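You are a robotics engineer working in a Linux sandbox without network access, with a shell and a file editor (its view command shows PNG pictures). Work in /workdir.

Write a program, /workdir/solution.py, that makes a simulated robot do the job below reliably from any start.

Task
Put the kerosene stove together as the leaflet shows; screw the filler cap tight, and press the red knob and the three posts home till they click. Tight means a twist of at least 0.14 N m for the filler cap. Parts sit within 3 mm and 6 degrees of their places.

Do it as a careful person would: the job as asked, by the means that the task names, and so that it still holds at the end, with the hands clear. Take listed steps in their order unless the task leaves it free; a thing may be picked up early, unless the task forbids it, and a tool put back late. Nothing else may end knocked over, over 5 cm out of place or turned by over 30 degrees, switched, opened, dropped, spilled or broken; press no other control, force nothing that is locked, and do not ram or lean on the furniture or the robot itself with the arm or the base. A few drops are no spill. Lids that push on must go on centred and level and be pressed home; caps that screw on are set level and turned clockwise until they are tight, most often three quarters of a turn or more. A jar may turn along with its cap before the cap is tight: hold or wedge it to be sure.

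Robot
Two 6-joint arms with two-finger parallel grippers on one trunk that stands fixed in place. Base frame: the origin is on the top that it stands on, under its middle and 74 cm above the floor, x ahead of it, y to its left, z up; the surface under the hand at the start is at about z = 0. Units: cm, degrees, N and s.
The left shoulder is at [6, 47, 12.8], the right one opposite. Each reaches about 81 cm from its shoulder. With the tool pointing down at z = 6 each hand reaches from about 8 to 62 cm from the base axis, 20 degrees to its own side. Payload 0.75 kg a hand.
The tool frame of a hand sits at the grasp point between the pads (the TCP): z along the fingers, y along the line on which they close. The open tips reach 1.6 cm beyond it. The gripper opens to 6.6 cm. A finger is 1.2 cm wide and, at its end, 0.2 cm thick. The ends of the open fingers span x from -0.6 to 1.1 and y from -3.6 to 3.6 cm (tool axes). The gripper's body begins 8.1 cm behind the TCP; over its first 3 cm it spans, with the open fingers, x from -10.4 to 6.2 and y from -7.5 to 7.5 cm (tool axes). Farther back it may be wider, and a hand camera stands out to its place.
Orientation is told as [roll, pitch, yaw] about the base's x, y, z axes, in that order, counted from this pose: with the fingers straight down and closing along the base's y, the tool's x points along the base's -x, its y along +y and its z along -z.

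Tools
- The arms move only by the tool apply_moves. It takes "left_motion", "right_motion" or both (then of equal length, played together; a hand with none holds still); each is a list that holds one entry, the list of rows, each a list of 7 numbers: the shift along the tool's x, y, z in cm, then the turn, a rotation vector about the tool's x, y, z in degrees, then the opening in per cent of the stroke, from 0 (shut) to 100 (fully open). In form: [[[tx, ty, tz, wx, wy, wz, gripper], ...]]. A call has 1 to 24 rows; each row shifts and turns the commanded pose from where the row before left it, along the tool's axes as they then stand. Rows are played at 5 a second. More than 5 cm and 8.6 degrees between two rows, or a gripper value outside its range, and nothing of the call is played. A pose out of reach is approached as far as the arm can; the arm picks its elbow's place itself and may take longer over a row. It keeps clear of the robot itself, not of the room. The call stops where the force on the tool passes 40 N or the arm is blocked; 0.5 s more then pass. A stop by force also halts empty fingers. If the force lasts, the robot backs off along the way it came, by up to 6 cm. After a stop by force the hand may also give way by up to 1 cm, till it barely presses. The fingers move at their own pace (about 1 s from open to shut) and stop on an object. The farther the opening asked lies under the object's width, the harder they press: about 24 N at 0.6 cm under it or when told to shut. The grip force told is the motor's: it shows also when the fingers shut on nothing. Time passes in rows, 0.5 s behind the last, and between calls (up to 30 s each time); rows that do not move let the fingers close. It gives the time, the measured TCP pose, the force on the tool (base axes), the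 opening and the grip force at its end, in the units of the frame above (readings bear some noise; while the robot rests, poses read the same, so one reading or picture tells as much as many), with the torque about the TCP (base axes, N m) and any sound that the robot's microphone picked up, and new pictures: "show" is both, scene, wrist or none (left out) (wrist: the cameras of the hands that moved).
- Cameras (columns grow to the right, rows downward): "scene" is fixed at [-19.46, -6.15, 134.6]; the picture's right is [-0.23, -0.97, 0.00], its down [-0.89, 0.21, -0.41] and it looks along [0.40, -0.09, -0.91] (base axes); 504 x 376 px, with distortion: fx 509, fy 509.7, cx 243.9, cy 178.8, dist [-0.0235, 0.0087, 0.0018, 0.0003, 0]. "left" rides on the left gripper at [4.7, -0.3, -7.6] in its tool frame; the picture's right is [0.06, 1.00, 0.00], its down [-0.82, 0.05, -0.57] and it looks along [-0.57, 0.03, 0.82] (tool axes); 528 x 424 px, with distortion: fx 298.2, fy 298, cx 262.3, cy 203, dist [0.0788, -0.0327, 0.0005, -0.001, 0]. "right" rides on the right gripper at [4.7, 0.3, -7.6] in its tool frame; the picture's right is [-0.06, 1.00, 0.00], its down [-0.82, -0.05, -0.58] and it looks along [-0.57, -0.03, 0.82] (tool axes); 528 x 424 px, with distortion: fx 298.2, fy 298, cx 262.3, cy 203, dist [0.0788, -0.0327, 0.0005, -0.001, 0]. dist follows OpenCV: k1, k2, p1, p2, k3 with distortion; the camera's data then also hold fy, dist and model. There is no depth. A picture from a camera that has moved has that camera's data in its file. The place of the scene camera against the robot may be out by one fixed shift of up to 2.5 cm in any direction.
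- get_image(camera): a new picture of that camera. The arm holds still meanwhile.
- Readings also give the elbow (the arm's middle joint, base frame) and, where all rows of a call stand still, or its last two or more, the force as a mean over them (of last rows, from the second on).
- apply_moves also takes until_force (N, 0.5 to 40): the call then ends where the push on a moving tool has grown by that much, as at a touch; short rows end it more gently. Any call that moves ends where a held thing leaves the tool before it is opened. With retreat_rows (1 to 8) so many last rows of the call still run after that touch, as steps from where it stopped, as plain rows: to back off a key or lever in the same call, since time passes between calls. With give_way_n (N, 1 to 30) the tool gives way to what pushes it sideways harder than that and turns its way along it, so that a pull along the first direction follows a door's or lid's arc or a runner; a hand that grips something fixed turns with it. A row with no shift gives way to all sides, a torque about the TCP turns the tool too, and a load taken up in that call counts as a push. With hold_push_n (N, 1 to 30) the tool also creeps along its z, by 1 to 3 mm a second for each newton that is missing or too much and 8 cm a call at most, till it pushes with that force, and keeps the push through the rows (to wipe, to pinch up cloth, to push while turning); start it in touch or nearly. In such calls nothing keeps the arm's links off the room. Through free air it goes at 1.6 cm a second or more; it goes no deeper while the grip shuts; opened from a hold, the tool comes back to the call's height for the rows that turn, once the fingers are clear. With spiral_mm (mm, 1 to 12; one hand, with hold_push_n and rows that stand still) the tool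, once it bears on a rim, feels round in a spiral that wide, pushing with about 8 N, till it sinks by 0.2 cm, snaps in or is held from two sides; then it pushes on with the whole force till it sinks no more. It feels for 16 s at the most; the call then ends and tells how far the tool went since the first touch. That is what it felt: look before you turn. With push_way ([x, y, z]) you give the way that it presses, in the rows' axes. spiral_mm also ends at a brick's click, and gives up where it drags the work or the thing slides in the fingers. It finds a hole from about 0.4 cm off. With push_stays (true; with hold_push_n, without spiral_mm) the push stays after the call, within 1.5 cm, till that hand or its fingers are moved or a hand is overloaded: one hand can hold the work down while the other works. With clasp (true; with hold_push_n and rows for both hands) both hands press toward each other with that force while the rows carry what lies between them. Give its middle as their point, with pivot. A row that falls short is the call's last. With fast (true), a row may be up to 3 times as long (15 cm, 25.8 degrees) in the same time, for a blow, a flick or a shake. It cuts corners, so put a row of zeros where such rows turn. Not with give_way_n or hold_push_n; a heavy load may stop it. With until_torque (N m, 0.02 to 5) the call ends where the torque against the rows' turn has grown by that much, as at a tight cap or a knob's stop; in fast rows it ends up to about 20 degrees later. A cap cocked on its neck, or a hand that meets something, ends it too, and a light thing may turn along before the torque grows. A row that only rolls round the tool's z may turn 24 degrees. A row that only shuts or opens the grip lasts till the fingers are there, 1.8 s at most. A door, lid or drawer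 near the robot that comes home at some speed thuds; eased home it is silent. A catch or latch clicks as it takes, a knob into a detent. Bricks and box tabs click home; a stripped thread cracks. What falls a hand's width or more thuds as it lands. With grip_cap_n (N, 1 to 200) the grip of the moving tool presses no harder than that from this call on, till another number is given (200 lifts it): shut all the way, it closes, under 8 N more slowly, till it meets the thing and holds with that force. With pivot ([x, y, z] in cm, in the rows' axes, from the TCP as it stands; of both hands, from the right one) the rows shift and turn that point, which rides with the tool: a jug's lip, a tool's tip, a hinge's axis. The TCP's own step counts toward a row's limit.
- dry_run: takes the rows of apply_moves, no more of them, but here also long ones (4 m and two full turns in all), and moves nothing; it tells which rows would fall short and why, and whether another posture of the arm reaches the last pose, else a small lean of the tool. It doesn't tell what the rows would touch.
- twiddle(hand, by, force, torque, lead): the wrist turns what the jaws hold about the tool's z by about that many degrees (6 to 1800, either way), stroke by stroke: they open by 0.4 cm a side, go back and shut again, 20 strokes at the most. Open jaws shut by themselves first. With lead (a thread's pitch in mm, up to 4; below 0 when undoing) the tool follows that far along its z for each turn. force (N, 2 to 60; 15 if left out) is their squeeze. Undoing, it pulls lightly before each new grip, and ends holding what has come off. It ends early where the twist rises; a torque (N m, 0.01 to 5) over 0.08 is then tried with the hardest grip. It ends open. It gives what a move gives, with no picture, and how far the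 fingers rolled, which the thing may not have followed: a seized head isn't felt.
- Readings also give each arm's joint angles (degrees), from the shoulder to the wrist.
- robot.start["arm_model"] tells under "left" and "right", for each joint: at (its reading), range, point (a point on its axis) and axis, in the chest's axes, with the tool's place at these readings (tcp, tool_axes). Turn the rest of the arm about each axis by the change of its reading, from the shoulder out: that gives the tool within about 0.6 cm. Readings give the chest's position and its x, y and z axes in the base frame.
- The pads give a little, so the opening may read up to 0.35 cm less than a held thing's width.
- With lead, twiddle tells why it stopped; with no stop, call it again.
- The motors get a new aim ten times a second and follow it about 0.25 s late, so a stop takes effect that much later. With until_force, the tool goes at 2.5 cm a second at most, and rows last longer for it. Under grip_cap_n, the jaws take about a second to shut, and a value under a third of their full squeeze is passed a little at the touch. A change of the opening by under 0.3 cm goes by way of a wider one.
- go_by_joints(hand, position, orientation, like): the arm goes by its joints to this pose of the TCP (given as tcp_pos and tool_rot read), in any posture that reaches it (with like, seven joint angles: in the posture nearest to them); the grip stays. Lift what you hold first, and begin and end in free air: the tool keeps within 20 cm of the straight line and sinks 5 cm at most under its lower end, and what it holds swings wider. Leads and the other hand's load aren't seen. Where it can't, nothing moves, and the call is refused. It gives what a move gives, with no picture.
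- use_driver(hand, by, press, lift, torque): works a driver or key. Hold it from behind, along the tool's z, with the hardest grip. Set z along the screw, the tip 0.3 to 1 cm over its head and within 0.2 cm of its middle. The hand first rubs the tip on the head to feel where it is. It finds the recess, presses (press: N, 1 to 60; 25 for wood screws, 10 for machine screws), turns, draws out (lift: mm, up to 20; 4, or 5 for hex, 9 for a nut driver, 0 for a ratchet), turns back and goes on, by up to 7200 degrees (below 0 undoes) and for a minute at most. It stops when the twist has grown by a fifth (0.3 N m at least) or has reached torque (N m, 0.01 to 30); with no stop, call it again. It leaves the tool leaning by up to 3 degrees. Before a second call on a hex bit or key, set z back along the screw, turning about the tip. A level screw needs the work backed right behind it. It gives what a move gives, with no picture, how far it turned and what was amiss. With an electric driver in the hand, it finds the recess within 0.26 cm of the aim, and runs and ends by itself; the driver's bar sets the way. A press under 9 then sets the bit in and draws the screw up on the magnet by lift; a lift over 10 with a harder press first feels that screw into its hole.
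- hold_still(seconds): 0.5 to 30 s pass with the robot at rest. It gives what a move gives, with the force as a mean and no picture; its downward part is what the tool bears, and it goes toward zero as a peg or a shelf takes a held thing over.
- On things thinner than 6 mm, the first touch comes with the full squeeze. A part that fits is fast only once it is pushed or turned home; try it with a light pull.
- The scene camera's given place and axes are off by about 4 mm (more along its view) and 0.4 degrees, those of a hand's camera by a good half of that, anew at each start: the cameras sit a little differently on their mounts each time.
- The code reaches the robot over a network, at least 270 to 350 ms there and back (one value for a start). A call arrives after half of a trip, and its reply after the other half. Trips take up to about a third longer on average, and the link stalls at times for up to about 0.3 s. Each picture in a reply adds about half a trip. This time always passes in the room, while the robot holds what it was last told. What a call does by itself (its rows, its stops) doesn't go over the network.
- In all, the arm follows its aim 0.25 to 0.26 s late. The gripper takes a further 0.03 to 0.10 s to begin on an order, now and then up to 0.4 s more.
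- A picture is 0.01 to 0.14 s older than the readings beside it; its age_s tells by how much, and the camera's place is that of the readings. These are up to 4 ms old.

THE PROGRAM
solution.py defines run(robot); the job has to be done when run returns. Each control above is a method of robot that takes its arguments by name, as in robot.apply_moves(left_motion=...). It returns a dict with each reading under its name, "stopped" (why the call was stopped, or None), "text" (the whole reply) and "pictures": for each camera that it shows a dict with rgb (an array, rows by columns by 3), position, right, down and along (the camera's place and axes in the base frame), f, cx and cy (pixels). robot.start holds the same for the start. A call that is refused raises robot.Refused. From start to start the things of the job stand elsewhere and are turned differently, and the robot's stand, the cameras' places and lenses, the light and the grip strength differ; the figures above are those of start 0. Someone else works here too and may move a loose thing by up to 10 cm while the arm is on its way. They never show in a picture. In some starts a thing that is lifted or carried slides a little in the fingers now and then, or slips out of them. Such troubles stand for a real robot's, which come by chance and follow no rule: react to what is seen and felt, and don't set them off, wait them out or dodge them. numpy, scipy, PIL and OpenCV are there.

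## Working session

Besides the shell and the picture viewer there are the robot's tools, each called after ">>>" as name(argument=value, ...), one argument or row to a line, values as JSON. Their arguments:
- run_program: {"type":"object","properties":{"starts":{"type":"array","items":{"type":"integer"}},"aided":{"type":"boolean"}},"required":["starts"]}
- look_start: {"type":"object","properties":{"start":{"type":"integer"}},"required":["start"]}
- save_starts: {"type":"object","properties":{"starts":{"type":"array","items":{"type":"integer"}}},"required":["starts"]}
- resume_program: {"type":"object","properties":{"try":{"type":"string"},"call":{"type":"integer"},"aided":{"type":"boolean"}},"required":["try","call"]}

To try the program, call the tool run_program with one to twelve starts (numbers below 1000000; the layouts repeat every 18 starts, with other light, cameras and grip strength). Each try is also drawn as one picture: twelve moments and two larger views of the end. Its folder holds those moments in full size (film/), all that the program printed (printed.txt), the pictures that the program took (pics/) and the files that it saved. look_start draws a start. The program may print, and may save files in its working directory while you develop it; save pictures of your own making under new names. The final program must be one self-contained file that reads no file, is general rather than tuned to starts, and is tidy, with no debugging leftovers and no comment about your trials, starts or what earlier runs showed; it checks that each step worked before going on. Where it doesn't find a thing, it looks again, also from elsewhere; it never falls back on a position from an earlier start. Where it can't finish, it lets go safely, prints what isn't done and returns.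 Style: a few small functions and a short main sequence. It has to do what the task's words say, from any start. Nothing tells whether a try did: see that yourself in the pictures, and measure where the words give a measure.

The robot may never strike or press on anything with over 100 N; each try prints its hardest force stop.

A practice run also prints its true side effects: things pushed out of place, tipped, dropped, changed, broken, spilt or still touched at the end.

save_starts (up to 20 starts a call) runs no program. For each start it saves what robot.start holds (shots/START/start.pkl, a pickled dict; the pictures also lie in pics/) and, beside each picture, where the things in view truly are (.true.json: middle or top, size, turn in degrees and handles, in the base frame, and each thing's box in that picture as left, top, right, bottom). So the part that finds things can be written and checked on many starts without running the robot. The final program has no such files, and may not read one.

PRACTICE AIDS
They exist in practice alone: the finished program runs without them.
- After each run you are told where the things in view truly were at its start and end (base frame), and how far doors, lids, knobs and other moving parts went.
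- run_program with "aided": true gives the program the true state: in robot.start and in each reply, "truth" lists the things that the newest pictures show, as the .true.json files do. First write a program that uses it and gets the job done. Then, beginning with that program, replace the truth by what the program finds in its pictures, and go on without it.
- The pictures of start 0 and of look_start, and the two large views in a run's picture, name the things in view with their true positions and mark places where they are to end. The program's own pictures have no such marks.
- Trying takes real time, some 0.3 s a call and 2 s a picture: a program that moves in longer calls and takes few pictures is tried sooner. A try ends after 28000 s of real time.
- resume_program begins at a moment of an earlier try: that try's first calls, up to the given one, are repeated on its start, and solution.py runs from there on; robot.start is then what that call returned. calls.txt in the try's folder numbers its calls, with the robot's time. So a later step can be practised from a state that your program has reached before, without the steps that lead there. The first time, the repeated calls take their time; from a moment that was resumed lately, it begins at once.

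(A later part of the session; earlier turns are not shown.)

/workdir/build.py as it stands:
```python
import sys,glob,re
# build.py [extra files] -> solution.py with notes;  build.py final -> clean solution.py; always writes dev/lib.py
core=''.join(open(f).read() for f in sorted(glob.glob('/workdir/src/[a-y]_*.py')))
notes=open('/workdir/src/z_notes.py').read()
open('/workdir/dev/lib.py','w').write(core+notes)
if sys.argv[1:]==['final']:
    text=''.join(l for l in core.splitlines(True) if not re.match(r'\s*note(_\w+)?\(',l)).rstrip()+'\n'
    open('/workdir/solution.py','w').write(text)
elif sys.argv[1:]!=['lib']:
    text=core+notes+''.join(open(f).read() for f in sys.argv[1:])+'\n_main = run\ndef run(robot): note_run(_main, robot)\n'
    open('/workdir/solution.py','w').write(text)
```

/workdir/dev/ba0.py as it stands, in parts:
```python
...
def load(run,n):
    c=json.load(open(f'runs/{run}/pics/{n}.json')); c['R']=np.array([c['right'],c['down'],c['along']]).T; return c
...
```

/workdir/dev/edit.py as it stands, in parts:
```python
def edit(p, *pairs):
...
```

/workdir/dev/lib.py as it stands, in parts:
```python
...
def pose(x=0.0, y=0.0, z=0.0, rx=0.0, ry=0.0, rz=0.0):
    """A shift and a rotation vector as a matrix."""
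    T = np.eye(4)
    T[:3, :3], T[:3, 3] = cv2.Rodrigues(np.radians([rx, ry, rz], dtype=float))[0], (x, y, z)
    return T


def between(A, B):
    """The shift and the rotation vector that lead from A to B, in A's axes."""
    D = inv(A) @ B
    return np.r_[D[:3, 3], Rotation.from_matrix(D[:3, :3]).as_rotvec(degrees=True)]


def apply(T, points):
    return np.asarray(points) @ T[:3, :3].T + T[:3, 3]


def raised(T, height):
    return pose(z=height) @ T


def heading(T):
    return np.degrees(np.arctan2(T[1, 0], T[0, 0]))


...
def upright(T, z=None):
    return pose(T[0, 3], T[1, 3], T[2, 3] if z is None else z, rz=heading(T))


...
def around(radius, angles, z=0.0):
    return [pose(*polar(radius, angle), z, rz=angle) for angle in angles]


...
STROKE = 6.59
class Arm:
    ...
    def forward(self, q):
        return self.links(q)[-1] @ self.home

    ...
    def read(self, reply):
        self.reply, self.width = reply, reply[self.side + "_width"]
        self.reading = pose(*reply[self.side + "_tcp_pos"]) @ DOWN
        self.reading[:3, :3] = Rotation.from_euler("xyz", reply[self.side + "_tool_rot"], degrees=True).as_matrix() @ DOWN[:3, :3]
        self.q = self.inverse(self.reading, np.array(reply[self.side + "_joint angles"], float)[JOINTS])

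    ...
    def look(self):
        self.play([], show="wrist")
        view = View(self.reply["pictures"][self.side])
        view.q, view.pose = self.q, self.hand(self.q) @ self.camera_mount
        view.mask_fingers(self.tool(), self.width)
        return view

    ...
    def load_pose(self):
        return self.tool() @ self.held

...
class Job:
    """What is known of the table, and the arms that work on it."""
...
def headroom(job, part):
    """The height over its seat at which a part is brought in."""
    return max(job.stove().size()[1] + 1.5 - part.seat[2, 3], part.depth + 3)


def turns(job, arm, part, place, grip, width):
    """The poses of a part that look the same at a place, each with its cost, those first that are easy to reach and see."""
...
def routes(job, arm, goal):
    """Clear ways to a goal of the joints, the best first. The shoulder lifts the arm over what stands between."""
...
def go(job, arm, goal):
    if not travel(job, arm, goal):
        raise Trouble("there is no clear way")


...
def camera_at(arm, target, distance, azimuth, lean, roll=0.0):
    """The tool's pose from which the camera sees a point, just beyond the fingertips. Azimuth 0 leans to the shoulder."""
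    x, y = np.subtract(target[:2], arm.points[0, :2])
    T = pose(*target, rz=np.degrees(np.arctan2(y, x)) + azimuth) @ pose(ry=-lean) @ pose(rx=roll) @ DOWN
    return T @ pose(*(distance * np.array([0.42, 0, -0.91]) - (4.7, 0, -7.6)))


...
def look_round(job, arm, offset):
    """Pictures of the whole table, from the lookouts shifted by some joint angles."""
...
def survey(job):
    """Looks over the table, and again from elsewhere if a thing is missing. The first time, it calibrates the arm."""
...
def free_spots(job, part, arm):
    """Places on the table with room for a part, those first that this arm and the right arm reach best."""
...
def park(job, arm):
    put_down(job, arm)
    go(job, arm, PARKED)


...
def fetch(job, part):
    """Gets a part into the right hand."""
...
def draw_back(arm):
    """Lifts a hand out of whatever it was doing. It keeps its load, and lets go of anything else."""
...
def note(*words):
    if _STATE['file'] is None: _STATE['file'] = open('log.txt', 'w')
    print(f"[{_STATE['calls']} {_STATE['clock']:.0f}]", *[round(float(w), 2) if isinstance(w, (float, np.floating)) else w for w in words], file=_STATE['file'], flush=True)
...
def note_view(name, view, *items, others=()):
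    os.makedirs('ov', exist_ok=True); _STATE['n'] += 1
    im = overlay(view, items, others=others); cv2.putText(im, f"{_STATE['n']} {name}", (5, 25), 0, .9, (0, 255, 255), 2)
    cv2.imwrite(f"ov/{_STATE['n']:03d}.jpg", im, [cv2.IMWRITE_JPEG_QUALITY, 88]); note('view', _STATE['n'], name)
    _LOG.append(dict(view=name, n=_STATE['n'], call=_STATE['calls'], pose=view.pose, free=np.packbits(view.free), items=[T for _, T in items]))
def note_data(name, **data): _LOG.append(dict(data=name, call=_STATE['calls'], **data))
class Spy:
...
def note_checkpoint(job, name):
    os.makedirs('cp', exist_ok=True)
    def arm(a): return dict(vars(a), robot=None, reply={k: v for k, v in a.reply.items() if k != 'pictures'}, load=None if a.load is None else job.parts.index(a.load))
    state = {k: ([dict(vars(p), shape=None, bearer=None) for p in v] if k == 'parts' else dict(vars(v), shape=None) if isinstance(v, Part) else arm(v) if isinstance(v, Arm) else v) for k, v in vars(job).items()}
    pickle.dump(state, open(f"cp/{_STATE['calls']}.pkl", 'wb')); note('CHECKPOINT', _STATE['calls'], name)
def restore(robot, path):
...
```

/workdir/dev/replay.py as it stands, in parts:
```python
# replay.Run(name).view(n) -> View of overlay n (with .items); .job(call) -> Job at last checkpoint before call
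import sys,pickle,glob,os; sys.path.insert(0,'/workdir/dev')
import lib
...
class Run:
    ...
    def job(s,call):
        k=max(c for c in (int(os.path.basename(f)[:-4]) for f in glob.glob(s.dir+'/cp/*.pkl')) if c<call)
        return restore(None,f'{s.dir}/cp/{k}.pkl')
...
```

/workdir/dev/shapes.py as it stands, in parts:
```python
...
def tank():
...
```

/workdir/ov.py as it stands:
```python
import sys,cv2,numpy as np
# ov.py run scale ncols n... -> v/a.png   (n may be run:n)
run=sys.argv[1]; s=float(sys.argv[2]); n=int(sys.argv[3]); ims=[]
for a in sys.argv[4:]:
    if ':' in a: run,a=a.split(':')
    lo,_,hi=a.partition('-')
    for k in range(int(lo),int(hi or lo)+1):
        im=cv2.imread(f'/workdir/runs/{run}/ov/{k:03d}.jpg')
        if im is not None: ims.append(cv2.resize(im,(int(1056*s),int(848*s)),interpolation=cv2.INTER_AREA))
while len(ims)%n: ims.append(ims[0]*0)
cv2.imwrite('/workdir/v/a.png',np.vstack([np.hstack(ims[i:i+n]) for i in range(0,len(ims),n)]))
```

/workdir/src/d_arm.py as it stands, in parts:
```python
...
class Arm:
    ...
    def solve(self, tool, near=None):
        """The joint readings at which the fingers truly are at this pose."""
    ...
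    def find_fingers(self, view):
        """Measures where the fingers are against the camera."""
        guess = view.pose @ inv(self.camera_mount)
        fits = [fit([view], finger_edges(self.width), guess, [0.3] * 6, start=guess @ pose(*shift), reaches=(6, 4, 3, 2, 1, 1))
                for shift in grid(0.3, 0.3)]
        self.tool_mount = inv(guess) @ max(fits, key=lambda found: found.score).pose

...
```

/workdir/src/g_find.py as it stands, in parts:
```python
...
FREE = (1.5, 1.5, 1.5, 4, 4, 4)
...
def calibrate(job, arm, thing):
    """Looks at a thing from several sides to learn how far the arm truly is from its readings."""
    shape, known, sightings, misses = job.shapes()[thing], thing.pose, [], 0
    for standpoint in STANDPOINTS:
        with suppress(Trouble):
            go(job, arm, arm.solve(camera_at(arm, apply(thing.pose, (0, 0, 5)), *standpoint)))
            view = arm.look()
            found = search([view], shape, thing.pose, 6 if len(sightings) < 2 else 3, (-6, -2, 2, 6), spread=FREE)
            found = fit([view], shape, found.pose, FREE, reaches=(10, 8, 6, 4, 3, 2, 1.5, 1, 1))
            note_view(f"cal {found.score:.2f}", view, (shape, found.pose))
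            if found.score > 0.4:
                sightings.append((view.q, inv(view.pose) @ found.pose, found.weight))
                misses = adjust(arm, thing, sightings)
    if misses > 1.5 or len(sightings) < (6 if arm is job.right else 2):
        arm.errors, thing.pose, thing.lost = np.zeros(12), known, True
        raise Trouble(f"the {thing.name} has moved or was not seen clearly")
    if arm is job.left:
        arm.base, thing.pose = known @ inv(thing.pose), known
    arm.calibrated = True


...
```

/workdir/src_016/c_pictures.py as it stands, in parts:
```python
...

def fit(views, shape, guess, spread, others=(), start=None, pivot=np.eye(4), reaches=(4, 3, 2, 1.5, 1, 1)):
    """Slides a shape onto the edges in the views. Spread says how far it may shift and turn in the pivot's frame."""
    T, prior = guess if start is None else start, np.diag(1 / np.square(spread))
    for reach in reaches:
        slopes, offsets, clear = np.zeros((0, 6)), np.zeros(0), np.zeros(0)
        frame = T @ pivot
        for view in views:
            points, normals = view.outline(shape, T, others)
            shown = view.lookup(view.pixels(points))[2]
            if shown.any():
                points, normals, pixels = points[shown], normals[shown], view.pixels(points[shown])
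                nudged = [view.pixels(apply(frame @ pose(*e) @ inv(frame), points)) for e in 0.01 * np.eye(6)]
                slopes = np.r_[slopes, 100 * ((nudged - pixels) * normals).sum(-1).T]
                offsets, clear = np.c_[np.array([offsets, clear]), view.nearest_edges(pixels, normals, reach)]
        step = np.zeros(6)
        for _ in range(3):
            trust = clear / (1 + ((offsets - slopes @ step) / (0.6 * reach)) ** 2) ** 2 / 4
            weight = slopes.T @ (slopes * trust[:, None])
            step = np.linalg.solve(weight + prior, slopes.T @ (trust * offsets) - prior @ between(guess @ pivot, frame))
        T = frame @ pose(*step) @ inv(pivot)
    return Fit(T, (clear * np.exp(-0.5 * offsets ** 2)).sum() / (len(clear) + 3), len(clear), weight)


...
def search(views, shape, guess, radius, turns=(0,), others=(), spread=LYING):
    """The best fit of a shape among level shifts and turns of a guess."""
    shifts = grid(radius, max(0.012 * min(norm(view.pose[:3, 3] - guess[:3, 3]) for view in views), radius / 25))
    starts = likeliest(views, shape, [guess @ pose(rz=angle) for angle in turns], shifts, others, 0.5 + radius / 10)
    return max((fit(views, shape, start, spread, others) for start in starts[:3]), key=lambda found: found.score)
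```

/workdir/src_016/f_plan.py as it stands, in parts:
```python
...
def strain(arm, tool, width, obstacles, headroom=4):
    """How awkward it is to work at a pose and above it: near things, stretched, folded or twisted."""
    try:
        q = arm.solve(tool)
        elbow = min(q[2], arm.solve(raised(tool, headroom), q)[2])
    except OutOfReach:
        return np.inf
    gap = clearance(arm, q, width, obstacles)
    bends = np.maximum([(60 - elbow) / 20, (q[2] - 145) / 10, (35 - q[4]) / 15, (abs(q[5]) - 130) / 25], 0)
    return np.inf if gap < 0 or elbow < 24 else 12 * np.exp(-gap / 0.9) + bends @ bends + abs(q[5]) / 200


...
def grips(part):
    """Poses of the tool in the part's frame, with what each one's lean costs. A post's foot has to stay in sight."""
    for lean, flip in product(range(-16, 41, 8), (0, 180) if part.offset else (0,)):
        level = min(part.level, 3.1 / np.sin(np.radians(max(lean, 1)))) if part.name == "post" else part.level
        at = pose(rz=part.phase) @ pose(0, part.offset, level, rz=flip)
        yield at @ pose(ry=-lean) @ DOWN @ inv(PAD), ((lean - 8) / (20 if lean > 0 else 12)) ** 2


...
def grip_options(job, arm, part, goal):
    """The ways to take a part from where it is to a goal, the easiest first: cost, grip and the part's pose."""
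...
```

```bash
cd /workdir && cat > /tmp/e4.py <<'E'
import sys; sys.path.insert(0,'/workdir/dev')
from edit import edit
edit('g_find.py',
('''            note_view(f"cal {found.score:.2f}", view, (shape, found.pose))
            if found.score > 0.4:
''','''            found = max((fit([view], shape, found.pose @ turn, FREE) for turn in around(0, range(0, 360, 60))), key=score_of)
            note_view(f"cal {found.score:.2f}", view, (shape, found.pose))
            if found.score > 0.4:
                thing.pose = thing.pose if sightings else upright(found.pose, 0)
'''),
('''    """Looks at a thing from several sides to learn how far the arm truly is from its readings."""''',
 '''    """Looks at a thing from several sides to learn how far the arm truly is from its readings, and which way the thing faces."""'''))
edit('c_pictures.py',('''def fit(views''','''def score_of(found):
    return found.score


def fit(views'''),('for start in starts[:3]), key=lambda found: found.score)','for start in starts[:3]), key=score_of)'))
edit('d_arm.py',('max(fits, key=lambda found: found.score)','max(fits, key=score_of)'))
edit('f_plan.py',
('''    bends = np.maximum([(60 - elbow) / 20, (q[2] - 145) / 10, (35 - q[4]) / 15, (abs(q[5]) - 130) / 25], 0)
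''','''    room = norm(apply(tool, (-1, 0, -8.5))[:2] - arm.points[0, :2])
    bends = np.maximum([(60 - elbow) / 20, (q[2] - 145) / 10, (35 - q[4]) / 15, (abs(q[5]) - 130) / 25, (19 - room) / 1.5], 0)
'''),
('product(range(-16, 41, 8),','product(range(-32, 41, 8),'))
E
python3 /tmp/e4.py && python3 build.py lib && cat > /tmp/t6.py <<'E'
import sys; sys.path.insert(0,'/workdir/dev')
from replay import *
import re
r=Run('017_start96'); job=Run('017_start102').job(140)
print(sorted(os.listdir('/workdir/runs/017_start102/cp')))
for p in job.parts: p.placed=False
for l in open(r.dir+'/log.txt'):
    m=re.match(r'\[108 182\] survey (.*?) \(array\(\[(.*?),(.*?)\]\), (\S+)\)',l)
    if m:
        t=[t for t in [job.tank,job.rack,*job.parts] if t.name==m[1]][0]; t.pose=pose(float(m[2]),float(m[3]),rz=float(m[4])); t.lost=False
job.right.errors=np.array([-0.01,-0.11,0.14,1.49,0.27,0.17,0.08,0.17,-0.07,-0.07,-0.17,0.3])
knob=job.parts[0]
for c,g,s in grip_options(job,job.right,knob,job.tank.pose@knob.seat)[:14]: print(round(c,1), 'lean',round(np.degrees(np.arctan2(g[0,2],-g[2,2]))),'heading',round(heading(s)), job.right.solve(s@g).round())
for p in job.parts:
    if p.hole is None: print(p.name,[s[:2,3] for s in free_spots(job,p,job.right)[:3]],len(free_spots(job,p,job.right)))
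E
python3 /tmp/t6.py
```

```text
['148.pkl', '237.pkl', '261.pkl', '284.pkl', '3.pkl', '311.pkl', '332.pkl', '362.pkl', '384.pkl', '417.pkl', '443.pkl', '479.pkl', '515.pkl', '538.pkl', '558.pkl', '585.pkl', '606.pkl']
12.7 lean 32 heading -120 [  4. -10. 154. -32.  59. 145.]
12.8 lean 0 heading -90 [-33. -24. 157.  -1.  46.  56.]
12.8 lean 0 heading -75 [-33. -23. 157.  -1.  46.  41.]
13.1 lean 40 heading -120 [ 10.  -4. 152. -35.  63. 153.]
13.9 lean 8 heading 105 [ -38.  -20.  154.    5.   51. -147.]
15.4 lean -8 heading -75 [-39. -18. 153.   5.  51.  31.]
16.0 lean 0 heading 90 [ -30.  -25.  158.   -2.   46. -121.]
16.1 lean 24 heading -120 [ -3. -16. 156. -28.  54. 134.]
16.3 lean 16 heading -105 [-11. -24. 159. -23.  48. 108.]
16.4 lean -24 heading 60 [ -1. -15. 155. -28.  54. -43.]
16.4 lean 8 heading -90 [-23. -27. 159. -12.  44.  73.]
17.1 lean 0 heading -60 [-33. -23. 157.  -1.  46.  27.]
17.2 lean 8 heading -105 [-23. -25. 158. -12.  46.  89.]
17.5 lean -8 heading 75 [-19. -25. 159. -13.  46. -87.]
knob [array([ 24., -44.]), array([ 16., -24.]), array([ 24., -46.])] 161
cap [array([ 24., -44.]), array([ 16., -32.]), array([ 16., -24.])] 164
plate [array([46., -8.]), array([44., -8.]), array([46., -6.])] 86
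shield [array([16., 16.]), array([18., 16.]), array([16., 14.])] 51
wide sleeve [array([ 24., -44.]), array([16., 14.]), array([16., 16.])] 69
narrow sleeve [array([ 24., -44.]), array([ 16., -24.]), array([ 24., -46.])] 151
spreader [array([ 50., -34.]), array([ 50., -22.]), array([ 50., -32.])] 120
ring [array([ 50., -48.]), array([ 50., -50.]), array([ 48., -50.])] 43
```

```bash
cd /workdir && cat > dev/x7.py <<'E'

def drop(job, arm, part, row):
    seat = turns(job, arm, part, job.tank.pose @ part.seat, inv(arm.held), part.width + 0.7)[0][1]
    path = routes(job, arm, arm.solve(raised(seat, headroom(job, part)) @ inv(arm.held)))[0][:row + 1]
    poses = [arm.command] + [arm.forward(q - arm.sag) for q in path]
    rows = [[*between(a, b).tolist(), 0 if k < row - 2 else min(100, 100 * (part.width + 0.8) / STROKE)] for k, (a, b) in enumerate(zip(poses, poses[1:]))]
    arm.read(arm.robot.apply_moves(**{arm.side + '_motion': [rows]})); arm.command = poses[-1]
    note('DROP', part.name, row, arm.load_pose()[:3, 3])

def run(robot):
    job = Job(robot); arm = job.right; park(job, job.left); survey(job)
    rng = np.random.default_rng(int(abs(robot.start['right_force'][1]) * 100))
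    for k in (0, 1, 2, 4, 6, 7, 12, 10, 13, 15):
        part = job.parts[k]
        try:
            fetch(job, part); drop(job, arm, part, int(rng.integers(4, 10)))
            point = arm.load_pose()[:3, 3] * (1, 1, 0); arm.load = None; part.hole = None; part.pose = None; part.lost = True; arm.opening = part.width + 0.8
            draw_back(arm); note_checkpoint(job, part.name)
            for azimuth, lean in ((0, 0), (-60, 25), (60, 25), (0, 30), (0, -20)):
                with suppress(Trouble):
                    go(job, arm, arm.solve(camera_at(arm, point, 27, azimuth, lean)))
                    note_view(f'about {part.name} {azimuth} {lean}', arm.look())
                    note('T', [(t['name'], *t['centre'], t['tilt'], t['yaw']) for t in arm.reply['truth'] if part.name in t['name'] and (t['tilt'] > 3 or part.name not in ('tube', 'post'))])
            note_data('drop', k=k, point=point)
        except Trouble as trouble:
            note('TROUBLE', trouble); draw_back(arm)
E
python3 build.py dev/x7.py
```

```text
(no output)
```

>>> run_program(
  starts=[0,2,4,6],
  aided=true,
)

```text
start 0: the program ran to its end; ended at 628 s after 287 calls; force stops 0; side effects: none; picture: runs/019_start0/film.png
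truly, at the start (base frame, cm): stove tank middle [33.0, -18.0, 4.3], turned -90.0 degrees; wick tube middle [22.1, 17.0, 3.1], turned 70.0 degrees; wick tube middle [20.4, 12.3, 3.1], turned 70.0 degrees; wick tube middle [18.7, 7.6, 3.1], turned 70.0 degrees; wick tube middle [17.0, 2.9, 3.1], turned 70.0 degrees; wick tube middle [24.6, 10.8, 3.1], turned 70.0 degrees; wick tube middle [22.9, 6.1, 3.1], turned 70.0 degrees; burner plate middle [48.1, 1.1, 1.0], turned -87.0 degrees; narrow sleeve middle [45.3, 14.3, 3.6], turned 121.0 degrees; wide sleeve middle [40.2, -58.4, 3.6], turned 91.0 degrees; heat shield middle [25.8, -55.5, 3.0], turned 92.0 degrees; flame spreader middle [51.9, -18.4, 1.2], turned 93.0 degrees; pot ring middle [42.7, -40.0, 1.2], turned -84.0 degrees; steel post middle [30.5, 12.4, 7.2], turned 70.0 degrees; steel post middle [28.5, 6.7, 7.2], turned 70.0 degrees; steel post middle [26.5, 1.1, 7.2], turned 70.0 degrees
truly, at the end (base frame, cm): stove tank middle [33.0, -18.0, 4.3], turned -90.0 degrees; wick tube middle [24.6, 13.3, 4.8], turned 78.0 degrees; wick tube middle [20.2, 12.0, 3.1], turned 71.0 degrees; wick tube middle [18.6, 7.3, 3.1], turned 71.0 degrees; wick tube middle [18.1, 2.4, 4.8], turned 80.0 degrees; wick tube middle [25.9, 8.9, 2.8], turned 58.0 degrees; wick tube middle [23.8, -0.5, 2.8], turned 169.0 degrees; burner plate middle [48.1, 1.1, 1.0], turned -87.0 degrees; narrow sleeve middle [45.3, 14.3, 3.6], turned 121.0 degrees; wide sleeve middle [44.0, -51.1, 3.8], turned 121.0 degrees; heat shield middle [25.8, -55.5, 3.0], turned 92.0 degrees; flame spreader middle [46.8, -18.3, 1.2], turned 86.0 degrees; pot ring middle [42.7, -40.0, 1.2], turned -84.0 degrees; steel post middle [34.2, -0.5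, 0.6], turned 26.0 degrees; steel post middle [27.5, 5.8, 7.1], turned 79.0 degrees; steel post middle [29.4, -2.7, 6.7], turned 49.0 degrees

start 2: the program ran to its end; ended at 701 s after 309 calls; force stops 0; side effects: none; picture: runs/019_start2/film.png
truly, at the start (base frame, cm): stove tank middle [32.2, -23.6, 4.3], turned -89.0 degrees; wick tube middle [18.5, 8.5, 3.1], turned 60.0 degrees; wick tube middle [15.9, 4.2, 3.1], turned 60.0 degrees; wick tube middle [13.4, -0.1, 3.1], turned 60.0 degrees; wick tube middle [10.9, -4.4, 3.1], turned 60.0 degrees; wick tube middle [19.8, 1.9, 3.1], turned 60.0 degrees; wick tube middle [17.3, -2.4, 3.1], turned 60.0 degrees; burner plate middle [40.1, -3.9, 1.0], turned -91.0 degrees; narrow sleeve middle [35.1, 7.4, 3.6], turned 88.0 degrees; wide sleeve middle [53.5, -62.9, 3.6], turned 108.0 degrees; heat shield middle [20.8, -59.2, 3.0], turned 93.0 degrees; flame spreader middle [47.4, -20.0, 1.2], turned 95.0 degrees; pot ring middle [39.5, -45.0, 1.2], turned -90.0 degrees; steel post middle [25.9, 2.4, 7.2], turned 60.0 degrees; steel post middle [22.9, -2.8, 7.2], turned 60.0 degrees; steel post middle [19.8, -8.0, 7.2], turned 60.0 degrees
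truly, at the end (base frame, cm): stove tank middle [32.2, -23.6, 4.3], turned -89.0 degrees; wick tube middle [18.5, 8.4, 3.1], turned 60.0 degrees; wick tube middle [15.9, 4.1, 3.1], turned 60.0 degrees; wick tube middle [13.4, -0.2, 3.1], turned 60.0 degrees; wick tube middle [-1.5, -15.7, 0.6], turned 30.0 degrees; wick tube middle [25.9, -1.1, 2.8], turned -140.0 degrees; wick tube middle [15.2, -3.3, 2.8], turned 126.0 degrees; burner plate middle [40.1, -3.9, 1.0], turned -91.0 degrees; narrow sleeve middle [35.1, 7.4, 3.6], turned 88.0 degrees; wide sleeve middle [51.1, -44.5, 4.7], turned 113.0 degrees; heat shield middle [20.8, -59.2, 3.0], turned 93.0 degrees; flame spreader middle [48.2, -19.4, 1.2], turned 92.0 degrees; pot ring middle [39.5, -45.0, 1.2], turned -90.0 degrees; steel post middle [20.5, -14.0, 0.6], turned -46.0 degrees; steel post middle [22.9, -2.8, 7.2], turned 60.0 degrees; steel post middle [33.9, -10.8, 0.6], turned -128.0 degrees

start 4: the program ran to its end; ended at 636 s after 294 calls; force stops 0; side effects: none; picture: runs/019_start4/film.png
truly, at the start (base frame, cm): stove tank middle [33.0, -18.0, 4.3], turned -90.0 degrees; burner plate middle [39.6, 0.9, 1.0], turned -89.0 degrees; narrow sleeve middle [39.7, 13.3, 3.6], turned 83.0 degrees; wide sleeve middle [43.5, -58.7, 3.6], turned 79.0 degrees; heat shield middle [27.3, -56.7, 3.0], turned 99.0 degrees; flame spreader middle [48.4, -22.3, 1.2], turned 82.0 degrees; pot ring middle [38.7, -39.4, 1.2], turned -90.0 degrees; steel post middle [25.3, 8.9, 7.2], turned 65.0 degrees; steel post middle [22.8, 3.5, 7.2], turned 65.0 degrees; steel post middle [20.2, -1.9, 7.2], turned 65.0 degrees; filler cap middle [18.6, -24.0, 0.9], turned 65.0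 degrees; wick knob middle [24.0, -31.4, 1.0], turned 110.0 degrees; cinnamon cup middle [40.7, 47.5, 2.0], turned 90.0 degrees; coriander cup middle [32.3, 47.2, 2.0], turned 90.0 degrees; cardamom cup middle [32.7, 39.2, 2.0], turned 90.0 degrees; cup lid middle [41.0, 39.3, 0.6], turned 90.0 degrees
truly, at the end (base frame, cm): stove tank middle [33.0, -18.0, 4.3], turned -90.0 degrees; wick tube middle [23.5, 9.4, 4.8], turned 74.0 degrees; wick tube middle [19.6, -4.4, 2.8], turned 16.0 degrees; wick tube middle [23.8, 27.9, 0.6], turned 115.0 degrees; wick tube middle [26.0, -7.0, 0.6], turned 88.0 degrees; burner plate middle [39.6, 0.9, 1.0], turned -89.0 degrees; narrow sleeve middle [39.7, 13.3, 3.6], turned 83.0 degrees; wide sleeve middle [46.1, -51.7, 3.6], turned 90.0 degrees; heat shield middle [27.3, -56.7, 3.0], turned 99.0 degrees; flame spreader middle [48.9, -18.3, 1.2], turned -144.0 degrees; pot ring middle [38.7, -39.4, 1.2], turned -90.0 degrees; steel post middle [32.9, -2.8, 0.6], turned -136.0 degrees; steel post middle [22.0, 3.2, 7.2], turned 65.0 degrees; steel post middle [36.1, -8.0, 0.6], turned -109.0 degrees; filler cap middle [17.7, -17.2, 0.9], turned 66.0 degrees; wick knob middle [23.4, -50.3, 1.0], turned -72.0 degrees

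start 6: the program ran to its end; ended at 722 s after 329 calls; force stops 0; side effects: none; picture: runs/019_start6/film.png
truly, at the start (base frame, cm): stove tank middle [33.0, -28.0, 4.3], turned -90.0 degrees; wick tube middle [17.7, -9.1, 3.1], turned 93.0 degrees; wick tube middle [18.0, -14.1, 3.1], turned 93.0 degrees; wick tube middle [21.9, -3.9, 3.1], turned 93.0 degrees; wick tube middle [22.2, -8.9, 3.1], turned 93.0 degrees; burner plate middle [42.1, -9.7, 1.0], turned -83.0 degrees; narrow sleeve middle [34.9, 6.4, 3.6], turned 82.0 degrees; wide sleeve middle [36.7, -67.1, 3.6], turned 83.0 degrees; heat shield middle [20.7, -63.9, 3.0], turned 90.0 degrees; flame spreader middle [48.7, -25.8, 1.2], turned 88.0 degrees; pot ring middle [40.9, -49.7, 1.2], turned -91.0 degrees; steel post middle [26.7, -0.2, 7.2], turned 93.0 degrees; steel post middle [27.1, -6.1, 7.2], turned 93.0 degrees; steel post middle [27.4, -12.1, 7.2], turned 93.0 degrees; filler cap middle [14.6, -35.6, 0.9], turned 62.0 degrees; wick knob middle [23.5, -51.6, 1.0], turned 110.0 degrees
truly, at the end (base frame, cm): stove tank middle [33.0, -28.0, 4.3], turned -90.0 degrees; wick tube middle [10.3, 0.8, 0.6], turned 100.0 degrees; wick tube middle [17.4, -4.3, 3.1], turned 92.0 degrees; wick tube middle [17.6, -9.3, 3.1], turned 93.0 degrees; wick tube middle [10.5, -15.2, 0.6], turned 100.0 degrees; wick tube middle [18.5, 0.2, 2.8], turned 47.0 degrees; wick tube middle [24.1, -8.7, 2.8], turned -174.0 degrees; burner plate middle [42.1, -9.6, 1.0], turned -84.0 degrees; narrow sleeve middle [34.9, 6.4, 3.6], turned 82.0 degrees; wide sleeve middle [41.9, -63.1, 3.8], turned 87.0 degrees; heat shield middle [20.7, -63.9, 3.0], turned 90.0 degrees;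 flame spreader middle [48.2, -26.3, 1.2], turned 107.0 degrees; pot ring middle [40.9, -49.7, 1.2], turned -91.0 degrees; steel post middle [21.1, -2.2, 2.8], turned -41.0 degrees; steel post middle [27.6, -7.2, 7.1], turned 88.0 degrees; steel post middle [35.6, -16.5, 0.6], turned 49.0 degrees
```

```bash
cd /workdir; grep -h "DROP\|TROUBLE\|Trace" runs/019_start4/log.txt | cut -c1-100; grep "about .* 0 0$" runs/019_start4/log.txt runs/019_start6/log.txt | awk '{print $4,$6}' | tr '\n' ';'; grep -n -B8 -A3 "TROUBLE" runs/013_start45/log.txt | grep -v "  play" | tail -22 | cut -c1-150
```

```text
[70 138] DROP knob 8 [ 28.46 -24.89  10.02]
[98 202] TROUBLE the fingers missed the cap
[110 231] DROP tube 8 [26.71 -6.02 16.85]
[135 287] DROP tube 8 [26.71 -7.27 12.97]
[160 343] DROP tube 9 [26.22 -0.5  16.65]
[180 388] DROP tube 8 [26.89  5.06 15.76]
[200 430] DROP spreader 7 [ 39.01 -17.82  17.71]
[230 498] DROP wide sleeve 5 [ 45.24 -44.58   9.8 ]
[255 552] DROP post 9 [32.16 -7.5  13.43]
[283 614] DROP post 8 [26.51 -3.03  9.98]
21 knob;27 tube;32 tube;37 tube;41 tube;45 spreader;51 wide;56 post;62 post;21 knob;26 cap;31 tube;37 tube;43 tube;48 tube;53 spreader;59 wide;64 post;70 post;645-[413 750] lower 1.25 0.0 rel [ 0.39  0.02  1.83  0.32 -1.39  0.27] F [3.4, 3.5, 19.7] w 1.06
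646:[413 750] TROUBLE the tube has caught on a rim
--
691-[440 791] check 0.25 57 [ 0.03 -0.09  0.05  1.25  0.54  0.  ]
692-[440 791] view 105 check 0.25
694-[443 798] stove 0.58 935 [-0.06 -0.03 -0.04 -0.01  0.    0.03]
695-[443 798] view 106 tube 0.58 935
696-[443 798] check 0.24 59 [-0.03  0.05  0.17 -0.71 -0.44  0.  ]
697-[443 798] view 107 check 0.24
698-[443 798] truth [('stove tank', 33.5, -19.2, 0.0, 0, -90.0), ('wick tube', 29.9, -22.7, 6.5, 81, 166.0), ('wick tube', 28.6, -20.2, 4.8, 45, -65.0
699:[443 798] TROUBLE the tube does not sit in its place
--
774-[508 892] view 120 survey
775-[508 892] view 121 survey
776-[508 892] view 122 survey
777-[508 892] view 123 survey
778-[508 892] view 124 survey
779-[508 892] view 125 survey
780-[508 892] view 126 survey
781-[508 892] view 127 survey
782:[508 892] TROUBLE the tube was not found
784-[510 903] real 1164.2 cpu 99.7
```

```bash
cd /workdir && python3 ov.py 019_start4 0.38 4 27 32 37 56 019_start6:31 37 43 64
```

```text
(no output)
```

View /workdir/v/a.png

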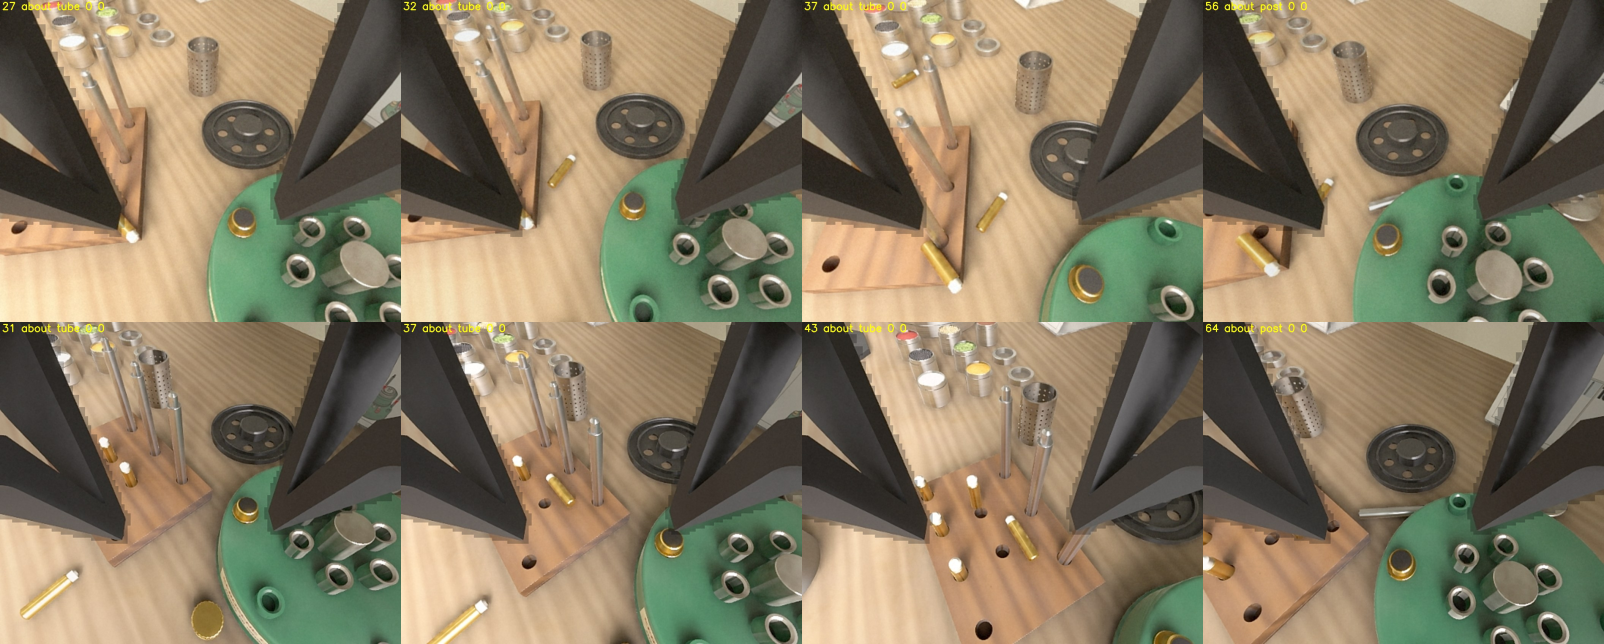

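```bash
cd /workdir && for s in 0 2 4 6; do tail -1 runs/019_start$s/calls.txt; ls runs/019_start$s/cp | sort -n | tail -1; done; cat > dev/x8.py <<'E'

def resumed(robot, tries):
    import glob
    for d in tries:
        L = [e for e in pickle.load(open(d + '/log.pkl', 'rb')) if 'r' in e and 'right_tcp_pos' in e['r']]
        for e in L:
            if norm(np.subtract(e['r']['right_tcp_pos'], robot.start['right_tcp_pos'])) < 0.02 and abs(e['r']['clock'] - robot.start['clock']) < 3:
                k = max(c for c in (int(os.path.basename(f)[:-4]) for f in glob.glob(d + '/cp/*.pkl')) if c <= e['call'])
                job = restore(robot, f'{d}/cp/{k}.pkl'); note('resumed', d, e['call'], k)
                for arm in (job.right, job.left): arm.read(robot.start); arm.adrift = True
                return job
E
cat > dev/x9.py <<'E'

def run(robot):
    job = resumed(robot, [f'/workdir/runs/019_start{s}' for s in (0, 2, 4, 6)]); arm = job.right
    note_checkpoint(job, 'x'); truth = {}
    views = look_round(job, arm, (0, 0, 0, 0, 0, 0)) + look_round(job, arm, (10, 0, 0, 0, -8, 0))
    for v in views: note_view('about', v)
E
python3 build.py dev/x8.py dev/x9.py
```

```text
287 627.3 s apply_moves
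278.pkl
309 701.1 s apply_moves
291.pkl
294 635.4 s apply_moves
285.pkl
329 722.1 s apply_moves
315.pkl
```

```bash
cd /workdir; ls; wc -l src/*.py; cat build.py; cat dev/x8.py dev/x9.py
```

```text
build.py
dev
mont.py
ov.py
pics
runs
shots
solution.py
src
src_015
src_016
start0
up.py
v
   73 src/a_geometry.py
  139 src/b_shapes.py
  157 src/c_pictures.py
  174 src/d_arm.py
   87 src/e_parts.py
  116 src/f_plan.py
  166 src/g_find.py
  161 src/h_handle.py
  297 src/i_fit.py
   60 src/z_notes.py
 1430 total
import sys,glob,re
# build.py [extra files] -> solution.py with notes;  build.py final -> clean solution.py; always writes dev/lib.py
core=''.join(open(f).read() for f in sorted(glob.glob('/workdir/src/[a-y]_*.py')))
notes=open('/workdir/src/z_notes.py').read()
open('/workdir/dev/lib.py','w').write(core+notes)
if sys.argv[1:]==['final']:
    text=''.join(l for l in core.splitlines(True) if not re.match(r'\s*note(_\w+)?\(',l)).rstrip()+'\n'
    open('/workdir/solution.py','w').write(text)
elif sys.argv[1:]!=['lib']:
    text=core+notes+''.join(open(f).read() for f in sys.argv[1:])+'\n_main = run\ndef run(robot): note_run(_main, robot)\n'
    open('/workdir/solution.py','w').write(text)

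def resumed(robot, tries):
    import glob
    for d in tries:
        L = [e for e in pickle.load(open(d + '/log.pkl', 'rb')) if 'r' in e and 'right_tcp_pos' in e['r']]
        for e in L:
            if norm(np.subtract(e['r']['right_tcp_pos'], robot.start['right_tcp_pos'])) < 0.02 and abs(e['r']['clock'] - robot.start['clock']) < 3:
                k = max(c for c in (int(os.path.basename(f)[:-4]) for f in glob.glob(d + '/cp/*.pkl')) if c <= e['call'])
                job = restore(robot, f'{d}/cp/{k}.pkl'); note('resumed', d, e['call'], k)
                for arm in (job.right, job.left): arm.read(robot.start); arm.adrift = True
                return job

def run(robot):
    job = resumed(robot, [f'/workdir/runs/019_start{s}' for s in (0, 2, 4, 6)]); arm = job.right
    note_checkpoint(job, 'x'); truth = {}
    views = look_round(job, arm, (0, 0, 0, 0, 0, 0)) + look_round(job, arm, (10, 0, 0, 0, -8, 0))
    for v in views: note_view('about', v)
```

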